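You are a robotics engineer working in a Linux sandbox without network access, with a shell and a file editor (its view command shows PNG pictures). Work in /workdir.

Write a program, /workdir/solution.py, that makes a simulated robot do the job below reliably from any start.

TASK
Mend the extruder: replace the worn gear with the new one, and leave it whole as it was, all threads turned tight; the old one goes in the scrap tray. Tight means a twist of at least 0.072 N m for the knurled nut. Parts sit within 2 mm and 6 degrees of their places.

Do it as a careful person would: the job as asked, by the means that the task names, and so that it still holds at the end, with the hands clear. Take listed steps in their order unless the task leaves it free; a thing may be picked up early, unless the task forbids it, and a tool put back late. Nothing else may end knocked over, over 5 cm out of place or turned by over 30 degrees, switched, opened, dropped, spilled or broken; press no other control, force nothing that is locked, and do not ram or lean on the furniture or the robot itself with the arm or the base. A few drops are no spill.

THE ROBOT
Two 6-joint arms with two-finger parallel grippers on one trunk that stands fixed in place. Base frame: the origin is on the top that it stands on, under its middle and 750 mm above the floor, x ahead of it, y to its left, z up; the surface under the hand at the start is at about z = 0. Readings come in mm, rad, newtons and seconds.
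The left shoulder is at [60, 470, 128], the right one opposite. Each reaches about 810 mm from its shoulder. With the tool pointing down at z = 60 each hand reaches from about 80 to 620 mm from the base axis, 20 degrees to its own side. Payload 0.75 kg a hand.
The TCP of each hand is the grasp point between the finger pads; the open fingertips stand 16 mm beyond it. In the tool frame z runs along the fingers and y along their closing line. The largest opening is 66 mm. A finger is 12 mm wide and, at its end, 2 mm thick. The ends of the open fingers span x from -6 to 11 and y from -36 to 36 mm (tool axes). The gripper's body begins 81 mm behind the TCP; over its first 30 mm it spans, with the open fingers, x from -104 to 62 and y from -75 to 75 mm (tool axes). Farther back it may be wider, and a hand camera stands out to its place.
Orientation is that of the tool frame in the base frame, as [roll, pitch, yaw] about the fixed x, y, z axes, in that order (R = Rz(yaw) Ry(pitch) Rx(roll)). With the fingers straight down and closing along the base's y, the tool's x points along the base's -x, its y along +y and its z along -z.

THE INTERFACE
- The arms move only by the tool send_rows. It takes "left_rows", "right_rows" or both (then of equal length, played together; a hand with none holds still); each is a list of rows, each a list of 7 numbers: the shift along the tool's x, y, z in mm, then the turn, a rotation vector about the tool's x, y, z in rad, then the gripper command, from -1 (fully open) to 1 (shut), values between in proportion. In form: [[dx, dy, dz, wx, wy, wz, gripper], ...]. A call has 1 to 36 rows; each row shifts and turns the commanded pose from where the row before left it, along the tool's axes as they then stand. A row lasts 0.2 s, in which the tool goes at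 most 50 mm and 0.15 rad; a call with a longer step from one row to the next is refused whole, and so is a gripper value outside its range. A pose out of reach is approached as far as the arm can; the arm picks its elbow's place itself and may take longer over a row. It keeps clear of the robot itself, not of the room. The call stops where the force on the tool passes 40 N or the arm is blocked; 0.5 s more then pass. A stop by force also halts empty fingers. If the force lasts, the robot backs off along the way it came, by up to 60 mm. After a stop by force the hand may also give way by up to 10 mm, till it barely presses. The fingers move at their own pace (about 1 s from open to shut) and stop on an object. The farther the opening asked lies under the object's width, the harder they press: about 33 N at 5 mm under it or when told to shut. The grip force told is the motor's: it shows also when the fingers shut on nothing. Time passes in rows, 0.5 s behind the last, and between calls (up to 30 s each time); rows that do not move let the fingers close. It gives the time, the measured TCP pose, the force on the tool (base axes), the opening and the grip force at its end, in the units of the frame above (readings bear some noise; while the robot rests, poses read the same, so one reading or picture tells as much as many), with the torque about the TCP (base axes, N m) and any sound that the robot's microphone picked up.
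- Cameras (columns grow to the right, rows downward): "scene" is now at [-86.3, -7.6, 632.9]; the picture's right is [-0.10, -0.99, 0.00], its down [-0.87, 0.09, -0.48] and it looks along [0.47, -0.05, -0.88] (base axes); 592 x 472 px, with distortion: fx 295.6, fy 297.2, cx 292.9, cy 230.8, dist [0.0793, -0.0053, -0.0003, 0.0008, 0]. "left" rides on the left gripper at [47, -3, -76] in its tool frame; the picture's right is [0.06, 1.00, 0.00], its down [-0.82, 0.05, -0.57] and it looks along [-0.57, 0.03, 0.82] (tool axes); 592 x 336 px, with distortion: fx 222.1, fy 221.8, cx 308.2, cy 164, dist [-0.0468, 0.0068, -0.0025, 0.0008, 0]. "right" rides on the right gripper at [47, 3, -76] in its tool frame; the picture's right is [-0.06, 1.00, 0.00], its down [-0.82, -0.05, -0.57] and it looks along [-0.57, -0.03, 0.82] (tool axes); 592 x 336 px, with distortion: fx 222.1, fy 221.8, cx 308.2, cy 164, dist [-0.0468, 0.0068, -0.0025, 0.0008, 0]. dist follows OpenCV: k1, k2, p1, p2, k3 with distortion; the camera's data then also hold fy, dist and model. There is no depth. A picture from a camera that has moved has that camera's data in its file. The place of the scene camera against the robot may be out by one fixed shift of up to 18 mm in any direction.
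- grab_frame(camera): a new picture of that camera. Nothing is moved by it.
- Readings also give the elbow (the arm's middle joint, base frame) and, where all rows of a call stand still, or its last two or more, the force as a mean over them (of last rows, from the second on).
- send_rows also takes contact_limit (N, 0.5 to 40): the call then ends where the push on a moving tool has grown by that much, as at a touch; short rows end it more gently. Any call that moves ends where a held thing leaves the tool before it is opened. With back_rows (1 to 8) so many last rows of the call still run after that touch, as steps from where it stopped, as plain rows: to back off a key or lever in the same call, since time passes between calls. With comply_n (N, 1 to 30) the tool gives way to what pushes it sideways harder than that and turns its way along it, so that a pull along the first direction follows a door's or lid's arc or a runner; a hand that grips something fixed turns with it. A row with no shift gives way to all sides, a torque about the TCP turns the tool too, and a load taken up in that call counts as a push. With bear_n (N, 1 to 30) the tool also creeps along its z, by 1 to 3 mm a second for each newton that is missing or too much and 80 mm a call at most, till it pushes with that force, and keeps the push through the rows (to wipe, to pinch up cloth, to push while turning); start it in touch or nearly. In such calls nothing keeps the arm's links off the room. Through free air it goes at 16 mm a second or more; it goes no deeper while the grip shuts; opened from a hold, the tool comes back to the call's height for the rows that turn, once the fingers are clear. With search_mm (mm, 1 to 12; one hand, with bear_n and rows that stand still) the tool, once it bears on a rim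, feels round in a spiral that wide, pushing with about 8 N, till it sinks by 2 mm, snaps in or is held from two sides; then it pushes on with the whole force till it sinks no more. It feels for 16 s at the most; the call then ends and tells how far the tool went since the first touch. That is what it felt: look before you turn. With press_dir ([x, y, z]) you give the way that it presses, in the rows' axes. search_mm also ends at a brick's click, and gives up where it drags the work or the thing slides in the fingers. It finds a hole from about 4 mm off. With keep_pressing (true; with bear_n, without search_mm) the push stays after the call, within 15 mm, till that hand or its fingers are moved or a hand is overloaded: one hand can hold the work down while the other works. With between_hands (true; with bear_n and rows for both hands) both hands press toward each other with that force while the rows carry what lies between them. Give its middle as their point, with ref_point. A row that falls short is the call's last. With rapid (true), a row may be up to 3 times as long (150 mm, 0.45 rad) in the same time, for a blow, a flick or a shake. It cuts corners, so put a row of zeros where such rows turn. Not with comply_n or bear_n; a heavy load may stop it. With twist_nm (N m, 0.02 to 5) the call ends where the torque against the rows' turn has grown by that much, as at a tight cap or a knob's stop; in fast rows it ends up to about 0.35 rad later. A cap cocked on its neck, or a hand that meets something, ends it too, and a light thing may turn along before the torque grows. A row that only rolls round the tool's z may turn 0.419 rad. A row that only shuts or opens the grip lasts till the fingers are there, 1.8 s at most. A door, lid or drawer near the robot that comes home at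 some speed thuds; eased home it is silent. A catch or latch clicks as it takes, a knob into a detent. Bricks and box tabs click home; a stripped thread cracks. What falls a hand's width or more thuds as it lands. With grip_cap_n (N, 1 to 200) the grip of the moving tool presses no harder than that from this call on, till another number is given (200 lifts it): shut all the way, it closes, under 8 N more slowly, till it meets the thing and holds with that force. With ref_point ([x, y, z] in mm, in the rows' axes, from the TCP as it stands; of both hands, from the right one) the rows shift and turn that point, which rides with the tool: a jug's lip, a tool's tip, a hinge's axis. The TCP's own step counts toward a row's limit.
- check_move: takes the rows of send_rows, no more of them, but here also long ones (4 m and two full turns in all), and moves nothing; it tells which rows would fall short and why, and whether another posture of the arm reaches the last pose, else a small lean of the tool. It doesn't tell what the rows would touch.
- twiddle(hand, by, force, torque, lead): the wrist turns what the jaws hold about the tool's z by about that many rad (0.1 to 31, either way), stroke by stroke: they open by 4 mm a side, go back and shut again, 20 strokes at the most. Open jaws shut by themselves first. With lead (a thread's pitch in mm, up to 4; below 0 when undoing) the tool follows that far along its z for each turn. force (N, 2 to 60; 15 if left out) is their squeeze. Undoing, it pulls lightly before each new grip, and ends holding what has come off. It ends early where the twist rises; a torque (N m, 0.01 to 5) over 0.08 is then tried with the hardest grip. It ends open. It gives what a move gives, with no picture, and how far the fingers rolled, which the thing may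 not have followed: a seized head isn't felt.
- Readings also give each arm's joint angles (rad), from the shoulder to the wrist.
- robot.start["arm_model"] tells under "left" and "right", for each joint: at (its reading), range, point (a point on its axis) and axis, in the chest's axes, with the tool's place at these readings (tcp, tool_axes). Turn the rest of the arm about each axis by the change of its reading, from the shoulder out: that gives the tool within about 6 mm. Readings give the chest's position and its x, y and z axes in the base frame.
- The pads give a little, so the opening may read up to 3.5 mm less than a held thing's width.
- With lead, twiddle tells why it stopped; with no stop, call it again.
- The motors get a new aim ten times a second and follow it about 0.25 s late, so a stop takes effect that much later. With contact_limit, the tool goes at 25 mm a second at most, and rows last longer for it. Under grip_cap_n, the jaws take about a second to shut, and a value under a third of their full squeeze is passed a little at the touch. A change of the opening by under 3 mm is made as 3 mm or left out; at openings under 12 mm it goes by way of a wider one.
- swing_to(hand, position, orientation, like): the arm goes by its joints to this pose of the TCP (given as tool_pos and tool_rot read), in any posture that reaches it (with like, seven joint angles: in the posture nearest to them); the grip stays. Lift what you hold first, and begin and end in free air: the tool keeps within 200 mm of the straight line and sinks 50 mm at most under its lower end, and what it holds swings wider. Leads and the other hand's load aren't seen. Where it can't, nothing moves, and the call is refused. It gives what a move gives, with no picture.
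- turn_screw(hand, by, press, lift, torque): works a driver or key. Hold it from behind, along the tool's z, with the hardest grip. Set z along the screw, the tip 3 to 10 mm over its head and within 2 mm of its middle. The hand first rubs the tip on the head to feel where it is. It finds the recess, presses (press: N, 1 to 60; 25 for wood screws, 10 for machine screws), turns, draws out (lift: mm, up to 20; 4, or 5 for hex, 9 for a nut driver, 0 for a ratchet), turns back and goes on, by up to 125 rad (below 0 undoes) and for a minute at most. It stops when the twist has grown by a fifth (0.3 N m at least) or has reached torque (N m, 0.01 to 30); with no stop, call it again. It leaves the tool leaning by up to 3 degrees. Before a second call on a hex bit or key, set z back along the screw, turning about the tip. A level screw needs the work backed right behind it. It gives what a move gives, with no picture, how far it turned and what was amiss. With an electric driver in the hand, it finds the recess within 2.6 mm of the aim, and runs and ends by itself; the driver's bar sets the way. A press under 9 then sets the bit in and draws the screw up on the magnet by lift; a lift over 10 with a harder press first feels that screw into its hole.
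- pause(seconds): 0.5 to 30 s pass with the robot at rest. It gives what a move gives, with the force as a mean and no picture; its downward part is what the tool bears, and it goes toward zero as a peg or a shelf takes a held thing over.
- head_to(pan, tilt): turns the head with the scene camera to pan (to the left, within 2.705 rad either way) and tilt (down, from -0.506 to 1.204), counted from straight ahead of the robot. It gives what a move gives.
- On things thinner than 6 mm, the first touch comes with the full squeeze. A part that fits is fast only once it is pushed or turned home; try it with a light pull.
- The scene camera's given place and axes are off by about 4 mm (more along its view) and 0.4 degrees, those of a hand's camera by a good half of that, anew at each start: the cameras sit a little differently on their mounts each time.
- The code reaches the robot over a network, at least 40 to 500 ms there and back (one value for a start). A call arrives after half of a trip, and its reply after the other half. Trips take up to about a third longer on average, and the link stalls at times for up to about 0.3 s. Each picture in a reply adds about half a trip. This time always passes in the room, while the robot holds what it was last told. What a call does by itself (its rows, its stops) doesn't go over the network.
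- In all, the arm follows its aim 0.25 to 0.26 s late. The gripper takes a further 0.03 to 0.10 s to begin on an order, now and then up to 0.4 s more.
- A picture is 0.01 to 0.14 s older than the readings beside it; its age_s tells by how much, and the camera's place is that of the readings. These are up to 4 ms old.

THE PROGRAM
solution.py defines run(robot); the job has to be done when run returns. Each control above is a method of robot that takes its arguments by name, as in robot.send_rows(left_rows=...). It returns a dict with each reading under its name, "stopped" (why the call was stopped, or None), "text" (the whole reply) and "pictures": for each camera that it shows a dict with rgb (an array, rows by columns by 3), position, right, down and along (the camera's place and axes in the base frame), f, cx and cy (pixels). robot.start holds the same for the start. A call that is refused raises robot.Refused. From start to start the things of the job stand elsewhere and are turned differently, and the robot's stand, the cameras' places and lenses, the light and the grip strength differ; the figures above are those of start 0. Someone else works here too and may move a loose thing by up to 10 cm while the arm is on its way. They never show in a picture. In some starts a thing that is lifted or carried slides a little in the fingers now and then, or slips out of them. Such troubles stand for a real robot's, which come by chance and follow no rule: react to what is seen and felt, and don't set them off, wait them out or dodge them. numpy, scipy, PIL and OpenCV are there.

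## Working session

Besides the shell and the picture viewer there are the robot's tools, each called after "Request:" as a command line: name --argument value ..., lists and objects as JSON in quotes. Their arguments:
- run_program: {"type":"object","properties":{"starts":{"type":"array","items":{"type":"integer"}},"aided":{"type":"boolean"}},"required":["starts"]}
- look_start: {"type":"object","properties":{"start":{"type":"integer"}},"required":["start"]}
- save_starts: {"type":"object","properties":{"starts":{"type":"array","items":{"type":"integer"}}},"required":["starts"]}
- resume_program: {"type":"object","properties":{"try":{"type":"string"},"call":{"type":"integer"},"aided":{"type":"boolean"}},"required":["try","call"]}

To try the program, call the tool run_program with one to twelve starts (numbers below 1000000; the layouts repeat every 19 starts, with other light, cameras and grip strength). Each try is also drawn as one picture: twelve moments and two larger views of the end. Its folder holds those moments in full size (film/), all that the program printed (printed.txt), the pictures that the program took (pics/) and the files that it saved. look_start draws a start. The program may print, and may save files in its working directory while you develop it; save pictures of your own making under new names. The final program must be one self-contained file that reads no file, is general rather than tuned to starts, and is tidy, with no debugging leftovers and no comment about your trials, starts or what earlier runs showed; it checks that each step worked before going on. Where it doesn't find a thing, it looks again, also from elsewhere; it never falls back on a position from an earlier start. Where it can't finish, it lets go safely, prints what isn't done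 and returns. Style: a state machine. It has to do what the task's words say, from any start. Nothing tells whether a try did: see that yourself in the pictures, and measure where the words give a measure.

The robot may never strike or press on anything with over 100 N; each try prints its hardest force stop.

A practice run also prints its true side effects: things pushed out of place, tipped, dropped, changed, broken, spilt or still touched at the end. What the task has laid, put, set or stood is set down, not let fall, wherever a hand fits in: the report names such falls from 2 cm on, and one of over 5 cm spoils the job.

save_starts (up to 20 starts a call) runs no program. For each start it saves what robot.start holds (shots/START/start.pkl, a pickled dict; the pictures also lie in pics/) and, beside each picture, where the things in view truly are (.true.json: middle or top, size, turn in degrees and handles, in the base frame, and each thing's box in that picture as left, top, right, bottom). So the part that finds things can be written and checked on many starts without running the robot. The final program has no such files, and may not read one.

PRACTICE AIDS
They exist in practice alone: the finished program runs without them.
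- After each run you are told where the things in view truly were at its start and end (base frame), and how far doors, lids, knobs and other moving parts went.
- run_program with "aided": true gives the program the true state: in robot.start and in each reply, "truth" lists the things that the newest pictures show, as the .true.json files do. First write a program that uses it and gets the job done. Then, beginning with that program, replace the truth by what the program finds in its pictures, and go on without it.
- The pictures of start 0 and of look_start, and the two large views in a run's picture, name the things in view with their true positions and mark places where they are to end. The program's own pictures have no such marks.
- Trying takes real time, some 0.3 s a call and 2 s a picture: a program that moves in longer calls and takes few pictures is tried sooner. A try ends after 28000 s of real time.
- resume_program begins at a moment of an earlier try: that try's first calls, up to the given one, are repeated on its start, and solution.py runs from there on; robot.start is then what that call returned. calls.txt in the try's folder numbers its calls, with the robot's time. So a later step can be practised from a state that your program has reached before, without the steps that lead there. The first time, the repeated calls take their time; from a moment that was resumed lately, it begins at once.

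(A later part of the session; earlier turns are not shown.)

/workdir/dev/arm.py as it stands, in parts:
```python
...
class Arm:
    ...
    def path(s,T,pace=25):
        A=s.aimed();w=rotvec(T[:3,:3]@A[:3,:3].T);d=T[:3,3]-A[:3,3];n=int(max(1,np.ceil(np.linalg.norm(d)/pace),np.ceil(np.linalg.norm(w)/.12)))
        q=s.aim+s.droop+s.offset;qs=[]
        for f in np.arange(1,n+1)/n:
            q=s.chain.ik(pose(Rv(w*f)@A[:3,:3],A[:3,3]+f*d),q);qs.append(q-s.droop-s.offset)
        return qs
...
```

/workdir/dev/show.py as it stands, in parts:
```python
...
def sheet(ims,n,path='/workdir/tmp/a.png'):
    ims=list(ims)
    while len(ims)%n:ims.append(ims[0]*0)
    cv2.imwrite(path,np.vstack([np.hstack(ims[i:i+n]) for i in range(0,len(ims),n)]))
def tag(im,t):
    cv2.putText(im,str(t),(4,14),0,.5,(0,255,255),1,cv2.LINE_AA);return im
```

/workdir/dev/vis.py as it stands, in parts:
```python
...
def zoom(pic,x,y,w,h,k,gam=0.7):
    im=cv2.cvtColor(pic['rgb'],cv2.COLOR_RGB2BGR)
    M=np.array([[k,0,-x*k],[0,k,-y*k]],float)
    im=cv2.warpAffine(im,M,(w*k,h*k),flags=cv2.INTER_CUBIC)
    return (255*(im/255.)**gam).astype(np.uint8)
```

```bash
cd /workdir; ls; ls dev runs; wc -l dev/*.py; cat solution.py
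```

```text
dev
pics
runs
shots
solution.py
start0
tmp
dev:
__pycache__
arm.py
ba0.py
ba1.py
cal1.py
fing.py
fit0.py
fit1.py
geo.py
kin.py
model.py
probe_base.py
show.py
trk.py
vis.py

runs:
002_start1
003_start0
004_start0
005_start0
005_start1
005_start2
005_start5
006_start0
006_start5
007_start0
008_start0
009_start0
  115 dev/arm.py
   36 dev/ba0.py
   18 dev/ba1.py
   24 dev/cal1.py
   41 dev/fing.py
   44 dev/fit0.py
   23 dev/fit1.py
   22 dev/geo.py
   18 dev/kin.py
   29 dev/model.py
   31 dev/probe_base.py
    8 dev/show.py
  164 dev/trk.py
   24 dev/vis.py
  597 total
import sys;sys.path.insert(0,'/workdir/dev')
from arm import *
def run(robot):
    D=pickle.load(open('/workdir/runs/008_start0/log.pkl','rb'));a=D['arm'];a.robot=robot;a.log=[];E=D['E'];a.verbose=False;a.take(robot.start)
    def st(t):print(t,round(a.rep['time']),app(inv(E),a.tool()[:3,3]),'gap',a.gap,a.rep['right_finger_force'],'F',a.force,'M',a.moment,a.rep.get('sound',''))
    W=pose(Rz(np.radians(-2)),[0,0,0]);TR=pose(Rz(np.radians(-90)),[249,-52,4])
    def up(z):
        T=a.aimed();T[2,3]=z;a.move(T,12)
    def park(xy,h,z,gap):
        up(140);p=app(TR,[*xy,0]);a.move(hand([p[0],p[1],140],h));a.look('carry');a.settle(hand(p+[0,0,z+15],h),1.5);a.look('over')
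        for d in(5,1,-2,-4):a.move(hand(p+[0,0,z+d],h),3);print('  down',d,a.tool()[2,3]-4-z,a.force)
        a.jaws(gap);v=a.look('down');print(tr(v,('knurled nut','extruder cover','worn gear')));up(60);a.look('parked');up(140)
    park((10,20),1.4,18.4,28)
    h=np.radians(45);op=a.grip;n=np.array([15.5,15.5,0]);S=extruder(nuts=(1,))
    a.move(hand(app(E,n+[0,0,140]),h));a.settle(hand(app(E,n+[0,0,125]),h),1.0)
    v,F=sight(a,S,E,'nut1');E=level(F)
    a.settle(hand(app(E,n+[0,0,101]),h),pace=8)
    for k in range(20):
        a.rows([[0,0,0,0,0,0,1]]+roll(-np.pi,1))
        if k>=9:
            st('turn %d'%k);z=a.tool()[2,3];a.rows([[0,0,-5,0,0,0,1]]);st('pull')
            if a.tool()[2,3]>z+1.5:break
            a.rows([[0,0,5,0,0,0,1]])
        a.rows([[0,0,0,0,0,0,op],[0,0,-.4,0,0,0,op]]+roll(np.pi,op))
    park((10,-20),1.4,18.4,28)
    S=extruder(nuts=());c=app(E,TOP)
    for hh,fw,z in((1.2,0,55),(2.2,0,45),(.2,-10,40),(3,-30,40)):
        a.move(hand(c+Rz(hh)@[fw,0,z],hh));v,F=sight(a,S,E,'cover');E=level(F)
    h=np.arctan2(E[1,0],E[0,0])+np.pi;a.move(hand(app(E,[0,0,125]),h));a.jaws(54);v,F=sight(a,S,E,'cover');E=level(F)
    a.settle(hand(app(E,[0,0,90.7]),h),pace=8);a.look('atcover');a.rows([[0,0,0,0,0,0,1]]);st('cover');a.look('held')
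    for z in(94,98,102,106,110,116):up(z);st('lift')
    v=a.look('held');print(tr(v,('extruder','extruder cover','worn gear')))
    park((58,0),h,17.7,54)
    a.jaws(66)
    for hh,fw,z,tilt in((1.2,0,45,0),(2.2,0,35,0),(.2,-10,35,0),(3,-30,35,0),(1.2,0,20,0),(1.2,-55,40,0),(1.2,-55,0,.3),(1.2,-55,40,0),(2.4,-55,40,0),(2.4,-55,0,.3),(2.4,-55,40,0)):
        a.move(hand(c+Rz(hh)@[fw,0,z],hh)@pose(Rv([0,-tilt,0])));v=a.look('open');v['E']=E
    print(tr(v,('extruder','extruder cover','worn gear')))
    a.move(hand(c+[0,0,50],1.3));g=app(TR,[-55,0,0])
    for hh,fw,z in((1.3,0,100),(1.3,0,60),(1.3,0,45),(1.3,-35,40),(2.1,-30,40)):
        a.move(hand(g+[0,0,100],hh));a.move(hand(g+Rz(hh)@[fw,0,z],hh));a.look('new')
    up(140);a.move(hand(c+[0,0,50],1.3))
    a.save(E=E,TR=TR)
```

```bash
cd /workdir/dev; cat vis.py trk.py model.py
```

```text
import numpy as np, cv2
from scipy.spatial.transform import Rotation as Rot
def Rv(w): return Rot.from_rotvec(w).as_matrix()
def Rz(a): return Rv([0,0,a])
def pose(R=np.eye(3),p=(0,0,0)):
    T=np.eye(4);T[:3,:3]=R;T[:3,3]=p;return T
def inv(T): return pose(T[:3,:3].T,-T[:3,:3].T@T[:3,3])
def app(T,P): return np.asarray(P)@T[:3,:3].T+T[:3,3]
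def campose(pic):
    R=np.array([pic['right'],pic['down'],pic['along']]).T
    return pose(Rot.from_matrix(R).as_matrix(),pic['position'])
def proj(pic,P):
    P=np.asarray(P,float);x=P[...,0]/P[...,2];y=P[...,1]/P[...,2];k1,k2,p1,p2,k3=pic['dist']
    r=x*x+y*y;g=1+r*(k1+r*(k2+r*k3))
    return np.stack([pic['f']*(x*g+2*p1*x*y+p2*(r+2*x*x))+pic['cx'],pic['fy']*(y*g+p1*(r+2*y*y)+2*p2*x*y)+pic['cy']],-1)
def rays(pic,uv):
    K=np.array([[pic['f'],0,pic['cx']],[0,pic['fy'],pic['cy']],[0,0,1]])
    n=cv2.undistortPoints(np.asarray(uv,float).reshape(-1,1,2),K,np.array(pic['dist'],float)).reshape(-1,2)
    return np.c_[n,np.ones(len(n))]
def zoom(pic,x,y,w,h,k,gam=0.7):
    im=cv2.cvtColor(pic['rgb'],cv2.COLOR_RGB2BGR)
    M=np.array([[k,0,-x*k],[0,k,-y*k]],float)
    im=cv2.warpAffine(im,M,(w*k,h*k),flags=cv2.INTER_CUBIC)
    return (255*(im/255.)**gam).astype(np.uint8)
from vis import *
from scipy.optimize import least_squares

class Solid:
    """An upright convex prism, or a cylinder, of one paint."""
    def __init__(s, paint, z0, z1, outline=None, disc=None, weight=1.0, name='', wall=None):
        s.wall = wall or paint
        s.paint, s.z0, s.z1, s.disc, s.weight, s.name = paint, z0, z1, disc, weight, name
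        if disc is not None:
            a = np.arange(20) * np.pi / 10
            outline = np.array(disc[:2]) + disc[2] * 1.006 * np.c_[np.cos(a), np.sin(a)]
        s.outline = np.array(outline, float)
        d = np.roll(s.outline, -1, 0) - s.outline
        n = np.c_[d[:, 1], -d[:, 0]] / np.linalg.norm(d, axis=1)[:, None]
        s.planes = np.vstack([np.c_[n, 0 * n[:, 0], -(n * s.outline).sum(1)], [0, 0, 1, -z1], [0, 0, -1, z0]])
        s.corners = np.vstack([np.c_[s.outline, np.full(len(n), z)] for z in (z0, z1)])
    def edges(s, eye, like=None):
        like = like or s
        P, T = [], []
        def line(a, b, length):
            n = max(1, int(length / 2.2)); f = (np.arange(n) + 1) / (n + 1)
            P.append(a + f[:, None] * (b - a)); T.append(np.tile((b - a) / np.linalg.norm(b - a), (n, 1)))
        if s.disc is not None:
            c, r = np.array(s.disc[:2], float), s.disc[2]
            n = int(10 + 2.2 * like.disc[2]); a = np.arange(n) * 2 * np.pi / n
            for z in (s.z0, s.z1):
                P.append(np.c_[c[0] + r * np.cos(a), c[1] + r * np.sin(a), z + 0 * a]); T.append(np.c_[-np.sin(a), np.cos(a), 0 * a])
            d = eye[:2] - c; half = np.arccos(min(1, r / max(np.linalg.norm(d), 1e-6)))
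            ups = [c + r * np.array([np.cos(b), np.sin(b)]) for b in np.arctan2(d[1], d[0]) + np.array([half, -half])]
        else:
            ups = s.outline
            for a, b, l in zip(s.outline, np.roll(s.outline, -1, 0), np.linalg.norm(np.roll(like.outline, -1, 0) - like.outline, axis=1)):
                for z in (s.z0, s.z1):
                    line(np.r_[a, z], np.r_[b, z], l)
        for u in ups:
            line(np.r_[u, s.z0], np.r_[u, s.z1], like.z1 - like.z0)
        return np.vstack(P), np.vstack(T)

def box(x0,x1,y0,y1,c=0):
    if c==0: return [[x0,y0],[x1,y0],[x1,y1],[x0,y1]]
    return [[x0+c,y0],[x1-c,y0],[x1,y0+c],[x1,y1-c],[x1-c,y1],[x0+c,y1],[x0,y1-c],[x0,y0+c]]

def cast(solids, eye, D):
    """For rays eye + t D: the first solid met (-1: none) and its t."""
    first = np.full(len(D), -1); depth = np.full(len(D), np.inf)
    for k, s in enumerate(solids):
        b = D @ s.planes[:, :3].T
        b[np.abs(b) < 1e-9] = 1e-9
        t = -(s.planes[:, :3] @ eye + s.planes[:, 3]) / b
        enter = np.where(b < 0, t, 0); lo = enter.max(1); hi = np.where(b > 0, t, np.inf).min(1)
        hit = (lo < hi) & (lo < depth)
        first[hit] = 2 * k + (enter[hit, -2] < lo[hit]); depth[hit] = lo[hit]
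    return first, depth

def channels(pic):
    if 'ch' not in pic:
        rgb = pic['rgb'].astype(np.float32)
        pic['ch'] = rgb
    return pic['ch']

# direction in RGB along which a paint stands out
TINT = {'red': np.array([1, -.5, -.5]) / 1.22, 'brass': np.array([.6, .4, -1]) / 1.23, 'green': np.array([-.5, 1, -.5]) / 1.22, 'dark': -np.ones(3) / 1.73}
RANK = ['red', 'green', 'brass', 'dark']
def contours(solids, pic, M, mask=None, ground='table'):
    """Visible borders between two paints: points, image normals, contrast directions."""
    eye = inv(M)[:3, 3]
    E = [s.edges(eye) for s in solids]
    own = np.concatenate([[k] * len(e[0]) for k, e in enumerate(E)])
    P, T = np.vstack([e[0] for e in E]), np.vstack([e[1] for e in E])
    idx = np.arange(len(P))
    D = P - eye; dist = np.linalg.norm(D, axis=1)
    N = np.cross(T, D); ln = np.linalg.norm(N, axis=1); N /= np.maximum(ln, 1e-9)[:, None]
    Pc = app(M, P); uv = proj(pic, Pc); h, w = pic['rgb'].shape[:2]
    ok = (Pc[:, 2] > 20) & (uv > 4).all(1) & (uv < [w - 5, h - 5]).all(1) & (ln > .15 * dist) & (np.abs(Pc[:, :2]) < 1.6 * Pc[:, 2:]).all(1)
    if mask is not None:
        ui = np.clip(uv, 0, [w - 1, h - 1]).astype(int); ok &= mask[ui[:, 1], ui[:, 0]] == 0
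    P, T, N, D, dist, own, idx, uv = (a[ok] for a in (P, T, N, D, dist, own, idx, uv))
    paints = np.array([p for s in solids for p in (s.paint, s.wall)] + [ground])
    side = []; ok = np.ones(len(P), bool); near = np.zeros(len(P), bool)
    for sg in (1, -1):
        k1, t1 = cast(solids, eye, D + sg * .15 * N)
        k2, _ = cast(solids, eye, D + sg * N * (1.5 * dist / pic['f'])[:, None])
        ok &= ((t1 - 1) * dist > -1.0) & ((paints[k1] == paints[k2]) | (paints[k1] == 'shade')); near |= k1 // 2 == own
        side.append(paints[k1])
    ok &= near & (side[0] != side[1]) & (side[0] != 'any') & (side[1] != 'any')
    ok &= ~(np.isin(side, ['shade', ground]).all(0))
    tint = np.zeros((len(P), 3))
    for name in RANK[::-1]:
        tint[side[0] == name] = TINT[name]; tint[side[1] == name] = -TINT[name]
    wt = np.array([s.weight for s in solids])[own]; ok &= wt > 0
    t = proj(pic, app(M, P + .1 * T)) - uv; nv = np.c_[t[:, 1], -t[:, 0]] / np.maximum(np.linalg.norm(t, axis=1), 1e-9)[:, None]
    nv *= np.sign(((proj(pic, app(M, P + .1 * N)) - uv) * nv).sum(1))[:, None]
    return dict(P=P[ok], uv=uv[ok], nv=nv[ok], tint=tint[ok], wt=wt[ok], idx=idx[ok], own=own[ok])

def find_edges(pic, uv, nv, tint, L):
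    img = channels(pic)
    s = np.arange(-L - 1, L + 1.01, 0.5); tv = np.c_[-nv[:, 1], nv[:, 0]]; acc = 0
    for k in (-.8, 0, .8):
        q = ((uv + k * tv)[:, None] + s[None, :, None] * nv[:, None]).astype(np.float32)
        acc = acc + cv2.remap(img, q[..., 0], q[..., 1], cv2.INTER_CUBIC, borderMode=cv2.BORDER_REPLICATE) / 3
    d = acc[:, 2:] - acc[:, :-2]; s = s[1:-1]
    g = np.where(tint.any(1)[:, None], (d * tint[:, None]).sum(2), np.linalg.norm(d, axis=2))
    pk = (g[:, 1:-1] >= g[:, 2:]) & (g[:, 1:-1] > g[:, :-2]) & (g[:, 1:-1] > 4)
    sc = np.where(pk, np.sqrt(np.clip(g[:, 1:-1], 0, 80)) * np.exp(-.5 * (s[1:-1] / (0.8 * L)) ** 2), 0)
    k = sc.argmax(1) + 1; i = np.arange(len(k)); a, b, c = g[i, k - 1], g[i, k], g[i, k + 1]
    ok = sc.max(1) > 0
    off = np.where(ok, s[k] + 0.25 * (a - c) / np.minimum(a - 2 * b + c, -1e-6), 0)
    return uv + off[:, None] * nv, np.where(ok, np.sqrt(np.clip(b / 25, 0, 1)), 0)

def step(M, x, c):
    return M @ pose(Rv(x[:3]), x[3:] + c - Rv(x[:3]) @ c)

def track(solids, pic, M, mask=None, Ls=(8, 6, 4, 3, 2, 2), c=np.array([0, 0, 80.]), sig=(.1, .1, 1, 50, 50, 50), ground='table'):
    M0 = M; x = np.zeros(6); sig = np.array(sig, float)
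    for L in Ls:
        C = contours(solids, pic, M, mask, ground)
        if len(C['P']) < 8: return M0, 0.
        q, w = find_edges(pic, C['uv'], C['nv'], C['tint'], L)
        res = lambda x: ((proj(pic, app(step(M0, x, c), C['P'])) - q) * C['nv']).sum(1)
        for it in range(4):
            r = res(x); J = np.array([(res(x + d) - r) / d.sum() for d in np.diag([1e-4] * 3 + [1e-2] * 3)]).T
            W = w * C['wt'] / (1 + (r / (L / 5)) ** 2) / (L / 3) ** 2
            x = x - np.linalg.solve(J.T @ (W[:, None] * J) + np.diag(sig ** -2), J.T @ (W * r) + x / sig ** 2)
        M = step(M0, x, c)
    return M, float((C['wt'] * (w > 0) * (np.abs(res(x)) < .8)).sum() / C['wt'].sum())

def redness(pic):
    rgb = pic['rgb'].astype(np.float32)
    return np.clip(((rgb[..., 0] - rgb[..., 1:].max(2)) / (rgb[..., 0] + 25) - .2) / .15, 0, 1)
def darkness(pic):
    v = pic['rgb'].max(2).astype(np.float32)
    return np.clip((.75 - v / np.percentile(v, 70)) / .2, 0, 1) * (1 - redness(pic))
def paint_image(solids, pic, M):
    img = np.zeros(pic['rgb'].shape[:2] + (2,), np.float32); lab = np.zeros(pic['rgb'].shape[:2], np.uint8)
    for s in sorted(solids, key=lambda s: s.z1):
        hull = cv2.convexHull(np.int32(np.clip(proj(pic, app(M, s.corners)), -2000, 2000) * 8))
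        cv2.fillConvexPoly(lab, hull, {'red': 2, 'dark': 3}.get(s.paint, 1), cv2.LINE_8, 3)
    return lab
def coarse(solids, pic, C, E, yaws, reach, c=np.array([0, 0, 80.]), mask=None):
    """Best place of the solids about E (turned by each of yaws, shifted by up to reach px)."""
    seen = np.dstack([redness(pic), .4 * darkness(pic)])
    pad = 400; seen = cv2.copyMakeBorder(seen, pad, pad, pad, pad, cv2.BORDER_CONSTANT, value=0); found = []
    for yaw in yaws:
        Ey = E @ pose(Rz(yaw)); M = inv(C) @ Ey; lab = paint_image(solids, pic, M)
        if not (lab == 2).any(): continue
        x, y, w, h = cv2.boundingRect(cv2.dilate((lab > 1).astype(np.uint8), np.ones((15, 15))))
        t = lab[y:y + h, x:x + w]
        T = np.dstack([np.where(t == 2, 1, -1), np.where(t == 3, 1, np.where(t == 2, 0, -.2))]).astype(np.float32)
        S = cv2.matchTemplate(seen[pad + y - reach:pad + y + h + reach, pad + x - reach:pad + x + w + reach], T, cv2.TM_CCORR) / ((t == 2).sum() + .4 * (t == 3).sum())
        _, best, _, at = cv2.minMaxLoc(S)
        uv = proj(pic, app(M, c)) + np.array(at) - reach
        d = C[:3, :3] @ rays(pic, uv)[0]; top = app(Ey, c); up = E[:3, 2]
        hit = C[:3, 3] + d * ((top - C[:3, 3]) @ up) / (d @ up)
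        found.append((best, pose(p=hit - top) @ Ey))
    return sorted(found, key=lambda f: -f[0])
def draw(solids, pic, M, roi, k, mask=None, ground='table', im=None):
    im = zoom(pic, *roi, k) if im is None else im
    C = contours(solids, pic, M, mask, ground)
    if len(C['P']):
        q, w = find_edges(pic, C['uv'], C['nv'], C['tint'], 2)
        for u, v, ww in zip(C['uv'], q, w):
            good = ww > 0 and np.linalg.norm(u - v) < .8
            cv2.circle(im, tuple(np.int32((u - roi[:2]) * k * 16)), 16, (255, 255, 0) if good else (255, 0, 255), -1, cv2.LINE_AA, 4)
    return im
from trk import *
G=dict(bx=45.0, by=35.0, bz=10.3, cox=26.0, coz=18.0, mw=21.0, mz1=40.0, mz2=50.95, pz=53.0, pw=20.95, pc=2.0, cw=20.81, cc=2.01, cz0=73.5, cz=82.0, s=15.5, nr=8.5, nz=96.59, rr=4.41, hr=2.7, lx0=-43.73, lx1=-4.02, ly0=21.9, ly1=28.0, lz0=56.0, lz1=61.5, por=3.5, str=2.5, stz=91.0)
def extruder(G=G,nuts=(1,-1),cover=True):
    g=type('g',(),G);S=[Solid('plate',0,g.bz,box(-g.bx,g.bx,-g.by,g.by),weight=.5,name='plate',wall='shade'),
      Solid('plate',g.bz,g.coz,box(-g.cox,g.cox,-g.cox,g.cox,1.5),weight=0,name='collar'),
      Solid('any',g.coz,g.mz2,box(-g.mw,g.mw,-g.mw,g.mw,4),weight=0,name='motor'),
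      Solid('red',g.mz2,g.pz,box(-g.pw,g.pw,-g.pw,g.pw,g.pc),weight=.5,name='deck'),
      Solid('red',g.lz0,g.lz1,box(g.lx0,g.lx1,g.ly0,g.ly1),weight=.5,name='lever')]
    for k in(1,-1):
        S.append(Solid('red',g.pz,g.cz0,disc=(k*g.s,k*g.s,g.por),name='post'))
        if k in nuts:
            S.append(Solid('dark',g.cz,g.nz,disc=(k*g.s,k*g.s,g.nr),name='nut'))
            S.append(Solid('brass',g.nz-.1,g.nz+.05,disc=(k*g.s,k*g.s,g.rr),name='ring'))
    if cover:
        S.append(Solid('red',g.cz0,g.cz,box(-g.cw,g.cw,-g.cw,g.cw,g.cc),name='cover'))
        S.append(Solid('hole',g.cz-.1,g.cz+.05,disc=(0,0,g.hr),name='hole'))
    return S
def hand_eye(side='right'):
    s=1 if side=='right' else -1
    R=Rv(np.radians([-26.89,-28.51,90.23]))
    if s<0: R=np.diag([1,-1,1])@R@np.diag([-1,1,1])
    return pose(R,[47,2.8*s,-76.1])
def finger_mask(pic,gap,X):
    m=np.zeros(pic['rgb'].shape[:2],np.uint8)
    for s in(1,-1):
        P=np.array([[8.5,-1,18],[-4,-1,18],[-4,-1,-60],[20,-1,-55],[8.5,3,18],[20,40,-55]],float);P[:,1]=s*(P[:,1]+gap/2)
        Pc=app(inv(X),P);u=Pc[:,:2]/Pc[:,2:]*pic['f']+[pic['cx'],pic['cy']]
        cv2.fillConvexPoly(m,cv2.convexHull(np.int32(u)),1)
    return m
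```

```bash
cd /workdir/dev; cat arm.py kin.py show.py
```

```text
from model import *
from kin import *
import pickle
np.set_printoptions(precision=2,suppress=True,linewidth=200)
FINGER=np.array([[17.87,24.7,-34.5],[8.6,.23,16],[-1.37,-.1,15.07],[-27.15,7.1,-54.2]])
def rotvec(R): return Rot.from_matrix(R).as_rotvec()
def hand(p,heading): return pose(Rz(heading)@np.diag([-1.,1,-1]),p)
def finger_edges(gap):
    P,T=[],[]
    for s in(1,-1):
        for a,b,f in zip(FINGER,FINGER[1:],(np.linspace(.35,.96,30),np.linspace(.25,.75,8),np.linspace(.03,.85,40))):
            P.append((a+f[:,None]*(b-a)+[0,gap/2,0])*[1,s,1]);T.append(np.tile((b-a)*[s,1,s]/np.linalg.norm(b-a),(len(f),1)))
    return np.vstack(P),np.vstack(T)
def fit_eye(views,X0):
    x=np.zeros(6);sig=np.r_[[.005]*3,3,3,2];make=lambda x:pose(Rv(x[:3])@X0[:3,:3],X0[:3,3]+x[3:])
    for L in(12,10,8,6,4,3,2,2):
        obs=[]
        for v in views:
            P,T=finger_edges(v['gap']);M=inv(make(x));pic=v['pic'];uv=proj(pic,app(M,P));t=proj(pic,app(M,P+.1*T))-uv;nv=np.c_[t[:,1],-t[:,0]]/np.linalg.norm(t,axis=1)[:,None]
            q,w=find_edges(pic,uv,nv,np.tile(TINT['dark'],(len(P),1)),L);obs.append((pic,P,q,nv,w))
        res=lambda x:np.concatenate([((proj(pic,app(inv(make(x)),P))-q)*nv).sum(1) for pic,P,q,nv,w in obs]);w=np.concatenate([o[4] for o in obs])>.9
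        for it in range(3):
            r=res(x);J=np.array([(res(x+d)-r)/d.sum() for d in np.diag([1e-4]*3+[1e-2]*3)]).T;W=w/(1+(r/(L/5))**2)/(L/2)**2/len(views)
            x=x-np.linalg.solve(J.T@(W[:,None]*J)+np.diag(sig**-2),J.T@(W*r)+x/sig**2)
    return make(x),float((w&(np.abs(res(x))<.5)).mean())
class Arm:
    verbose=False
    def __init__(s,robot,side):
        s.robot,s.side=robot,side;s.chain=Chain(robot.start['arm_model'][side],robot.start['chest position'])
        s.offset=np.zeros(6);s.droop=np.zeros(6);s.eye=hand_eye(side);s.grip=-1;s.take(robot.start);s.aim=s.q.copy();s.log=[]
    def __getstate__(s): return {k:v for k,v in s.__dict__.items() if k not in('robot','log')}
    def take(s,rep):
        g=lambda k:rep[s.side+'_'+k]
        s.rep={k:v for k,v in rep.items() if k!='pictures'};s.q=s.chain.ik(pose(Rot.from_euler('xyz',g('tool_rot')).as_matrix(),g('tool_pos')),q6(g('joint angles')))
        s.gap,s.force,s.moment=g('finger_gap'),np.array(g('contact_force')),np.array(g('moment'));return rep
    def tool(s): return s.chain.fk(s.q+s.offset)[0]
    def aimed(s): return s.chain.fk(s.aim+s.droop+s.offset)[0]
    def play(s,qs,**kw):
        for k in range(0,len(qs),36):
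            T=s.chain.fk(s.aim)[0];rows=[]
            for q in qs[k:k+36]:
                U=s.chain.fk(q)[0];D=inv(T)@U;T=U;rows.append([float(v) for v in(*D[:3,3],*rotvec(D[:3,:3]),s.grip)])
            rep=s.take(s.robot.send_rows(**{s.side+'_rows':rows},**kw));s.aim=q
            if rep['stopped']:
                print('stopped:',rep['stopped']);s.aim=s.q-s.droop;break
        return rep
    def path(s,T,pace=25):
        A=s.aimed();w=rotvec(T[:3,:3]@A[:3,:3].T);d=T[:3,3]-A[:3,3];n=int(max(1,np.ceil(np.linalg.norm(d)/pace),np.ceil(np.linalg.norm(w)/.12)))
        q=s.aim+s.droop+s.offset;qs=[]
        for f in np.arange(1,n+1)/n:
            q=s.chain.ik(pose(Rv(w*f)@A[:3,:3],A[:3,3]+f*d),q);qs.append(q-s.droop-s.offset)
        return qs
    def move(s,T,pace=25,**kw): return s.play(s.path(T,pace),**kw)
    def shake(s,q,n=12):
        return [q+np.array([1,1.4,-1,.6,.7,1])*A*(-1)**i for i,A in enumerate(np.linspace(.013,.003,n))]+[q]
    def settle(s,T,tol=.4,tries=5,pace=25,at=(0,0,10)):
        for k in range(tries):
            qs=s.path(T,pace);s.play(qs+s.shake(qs[-1]));s.droop+=(s.q-s.aim-s.droop)*(1 if k==0 else .6)
            e=app(s.tool(),at)-app(T,at)
            if s.verbose:print('   try',e,(s.q+s.offset-s.chain.ik(T,s.q))*1000,s.force)
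            if np.hypot(*e[:2])<tol and abs(e[2])<2.5*tol:break
        print('settle',k+1,e,np.degrees(rotvec(s.tool()[:3,:3]@T[:3,:3].T)))
    def rows(s,rows,**kw):
        T=s.chain.fk(s.aim)[0]
        for r in rows:
            T=T@pose(Rv(r[3:6]),r[:3]);s.aim=s.chain.ik(T,s.aim)
        s.grip=rows[-1][6];rep=s.take(s.robot.send_rows(**{s.side+'_rows':[[float(v) for v in r] for r in rows]},**kw))
        if rep['stopped']:print('stopped:',rep['stopped'])
        return rep
    def jaws(s,gap,**kw):
        s.grip=float(np.clip(1-gap/33,-1,1));return s.play([s.aim]*2,**kw)
    def look(s,tag=''):
        s.take(s.robot.pause(seconds=.5));r=s.robot.grab_frame(camera=s.side)
        v=dict(tag=tag,pic=r['pictures'][s.side],q=s.q.copy(),gap=s.gap,truth=r.get('truth'),T=s.tool(),X=s.eye);s.log.append(v);return v
    def cam(s,v): return s.chain.fk(v['q']+s.offset)[0]@s.eye
    def mask(s,v): return finger_mask(v['pic'],v['gap'],s.eye)
    def save(s,name='log.pkl',**k):
        for v in s.log:v['pic'].pop('ch',0)
        pickle.dump(dict(log=s.log,arm=s,**k),open(name,'wb'))
TOP=np.array([0,0,80.])
def calibrate(a,views,E):
    good=[v for v in views if v['sc']>.75]
    def make(x): return pose(Rz(x[6]),[x[7],x[8],x[9]]),pose(Rv(x[10:13])@a.eye[:3,:3],a.eye[:3,3]+x[13:16])
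    def f(x):
        E,X=make(x);r=[]
        for v in good:
            D=inv(v['M'])@inv(a.chain.fk(v['q']+x[:6])[0]@X)@E;r.append(np.r_[(app(D,TOP)-TOP)/[.3,.3,.5],rotvec(D[:3,:3])/.004])
        return np.r_[np.ravel(r),x[:6]/np.radians([.3,.7,.7,4,4,4]),x[9]/1.5,x[10:13]/.002,x[13:16]/.25]
    r=least_squares(f,np.r_[a.offset,np.arctan2(E[1,0],E[0,0]),E[:2,3],np.zeros(7)],x_scale='jac',loss='soft_l1');a.offset=r.x[:6];E,X=make(r.x)
    print('calib',len(good),np.degrees(a.offset),'E',E[:3,3],np.degrees(r.x[6]).round(1),'dX',r.x[13:16],'rms',r.fun[:6*len(good)].reshape(-1,6).std(0));return E,X
def sight(a,S,E,tag='',reach=15,yaws=(0,),Ls=(6,4,3,2,2),sig=(.1,.1,1,50,50,50)):
    v=a.look(tag);C=a.cam(v);m=a.mask(v);best=(None,-1)
    for _,Ec in (coarse(S,v['pic'],C,E,yaws,reach)[:4] if reach else [(0,E)]):
        r=track(S,v['pic'],inv(C)@Ec,m,Ls,sig=sig)
        if r[1]>best[1]:best=r
    v['M'],v['sc']=best;D=inv(E)@C@v['M'];print('sight',tag,round(v['sc'],2),app(D,TOP)-TOP,np.degrees(rotvec(D[:3,:3])));return v,C@v['M']
def level(E):
    return pose(Rz(np.arctan2(E[1,0],E[0,0])),app(E,TOP)-TOP)
def survey(a,e):
    S=extruder();p=a.tool()[:3,3];a.move(hand([p[0]-70,p[1],p[2]],0));a.move(hand([200,-330,240],.8))
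    h=np.arctan2(e[1]+470,e[0]-60);a.move(hand([e[0]-20,e[1]-10,165],h+.3));views=[]
    v,E=sight(a,S,pose(p=[e[0],e[1],0]),'first',60,np.radians(np.arange(0,360,8)),(8,8,6,6,4,3,2,2));views.append(v)
    c=app(E,TOP)
    for dh,fw,sd,z in((0,0,0,60),(1.0,0,0,55),(2.0,-10,0,55),(1,-45,0,65),(.3,-10,35,60),(.3,-10,-35,60),(-.8,0,0,55)):
        a.move(hand(c+Rz(h+dh)@[fw,sd,z],h+dh));v,F=sight(a,S,E,'cal');views.append(v)
        if v['sc']>.8:E=F
    a.eye,sc=fit_eye(views,a.eye);print('eye',a.eye[:3,3],sc)
    E,a.eye=calibrate(a,views,E);return E,views

def roll(by,g,pace=.4):
    n=int(np.ceil(abs(by)/pace));return [[0,0,0,0,0,by/n,g]]*n
def brief(r):
    return [l for l in r['text'].split('\n') if not l.startswith(('left','chest','head','right_tool','right_elbow','right_joint','right joints'))]
def tr(v,names=('knurled nut','extruder')):
    return [(t['name'],t['centre'],t['yaw'],t['tilt']) for t in v['truth'] if t['name'] in names]
from vis import *
class Chain:
    def __init__(s,m,chest=(0,0,128.15)):
        u=[0,1,3,4,5,6];s.at=np.array(m['at'])[u];s.pt=np.array(m['point'])[u]+chest;s.ax=np.array(m['axis'])[u];s.ax/=np.linalg.norm(s.ax,axis=1)[:,None]
        s.home=pose(Rot.from_matrix(np.array(m['tool_axes']).T).as_matrix(),np.array(m['tcp'])+chest);s.range=np.array(m['range'])[u]
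    def fk(s,q):
        T=np.eye(4);P=[];A=[]
        for p,a,d in zip(s.pt,s.ax,q-s.at):
            P.append(app(T,p));A.append(T[:3,:3]@a);R=Rv(a*d);T=T@pose(R,p-R@p)
        return T@s.home,np.array(P),np.array(A)
    def ik(s,T,q):
        q=np.array(q,float)
        for i in range(30):
            F,P,A=s.fk(q);e=np.r_[T[:3,3]-F[:3,3],200*Rot.from_matrix(T[:3,:3]@F[:3,:3].T).as_rotvec()]
            if np.abs(e).max()<1e-3:break
            J=np.c_[np.cross(A,F[:3,3]-P),200*A].T;d=np.linalg.solve(J.T@J+np.eye(6),J.T@e);q+=d*min(1,.5/np.abs(d).max())
        return q
def q6(q): return np.array(q)[[0,1,3,4,5,6]]
import sys;sys.path.insert(0,'/workdir/dev')
from arm import *
def sheet(ims,n,path='/workdir/tmp/a.png'):
    ims=list(ims)
    while len(ims)%n:ims.append(ims[0]*0)
    cv2.imwrite(path,np.vstack([np.hstack(ims[i:i+n]) for i in range(0,len(ims),n)]))
def tag(im,t):
    cv2.putText(im,str(t),(4,14),0,.5,(0,255,255),1,cv2.LINE_AA);return im
```

```bash
cd /workdir; export OMP_NUM_THREADS=1; cat > tmp/v.py <<'E'
import sys;sys.path.insert(0,'/workdir/dev')
from show import *
D=pickle.load(open('runs/009_start0/log.pkl','rb'));L=D['log']
for i,v in enumerate(L):print(i,v['tag'],v['gap'],v['T'][:3,3])
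ims=[tag(zoom(v['pic'],160,40,300,260,2),'%d %s'%(i,v['tag'])) for i,v in enumerate(L) if v['tag']=='open']
sheet([ims[k] for k in (0,1,4,5,6,9)],3)
E
python3 tmp/v.py
```

```text
0 carry 16.3 [265.36 -61.51 138.49]
1 over 16.3 [269.92 -60.91  36.27]
2 down 28.2 [271.36 -57.54  26.61]
3 parked 28.2 [267.74 -63.86  52.6 ]
4 nut1 28.2 [ 192.7  -246.57  124.98]
5 carry 28.5 [228.99 -65.27 136.71]
6 over 28.5 [229.14 -63.24  34.36]
7 down 28.5 [229.84 -60.44  22.43]
8 parked 28.5 [227.64 -66.43  51.75]
9 cover 28.5 [ 178.71 -230.96  134.7 ]
10 cover 28.5 [ 178.52 -230.03  129.59]
11 cover 28.5 [ 169.11 -232.89  120.3 ]
12 cover 28.5 [ 205.96 -237.66  121.42]
13 cover 54.4 [ 180.47 -233.68  125.58]
14 atcover 54.4 [ 180.91 -234.41   89.62]
15 held 41.6 [ 181.62 -234.42   89.73]
16 held 41.3 [ 179.34 -237.81  112.69]
17 carry 41.3 [ 245.3  -109.54  139.74]
18 over 41.3 [ 248.3  -110.66   34.41]
19 down 54.4 [ 251.87 -105.7    24.8 ]
20 parked 54.4 [ 248.77 -111.23   56.12]
21 open 65.9 [ 180.11 -228.85  128.59]
22 open 65.9 [ 179.55 -229.83  120.91]
23 open 65.9 [ 169.81 -232.61  119.  ]
24 open 65.9 [ 206.82 -235.44  118.43]
25 open 65.9 [ 179.78 -230.38  105.23]
26 open 65.9 [ 159.84 -277.99  125.41]
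27 open 65.9 [ 161.68 -280.08   86.79]
28 open 65.9 [ 156.3  -282.89  122.73]
29 open 65.9 [ 217.21 -268.27  124.42]
30 open 65.9 [ 223.12 -266.13   88.79]
31 open 65.9 [ 220.48 -270.51  119.8 ]
32 new 65.9 [249.84   1.62 107.47]
33 new 65.9 [250.96   6.61  70.1 ]
34 new 65.9 [250.35   6.07  56.44]
35 new 65.9 [238.73 -26.85  40.49]
36 new 65.9 [260.56 -19.58  47.91]
```

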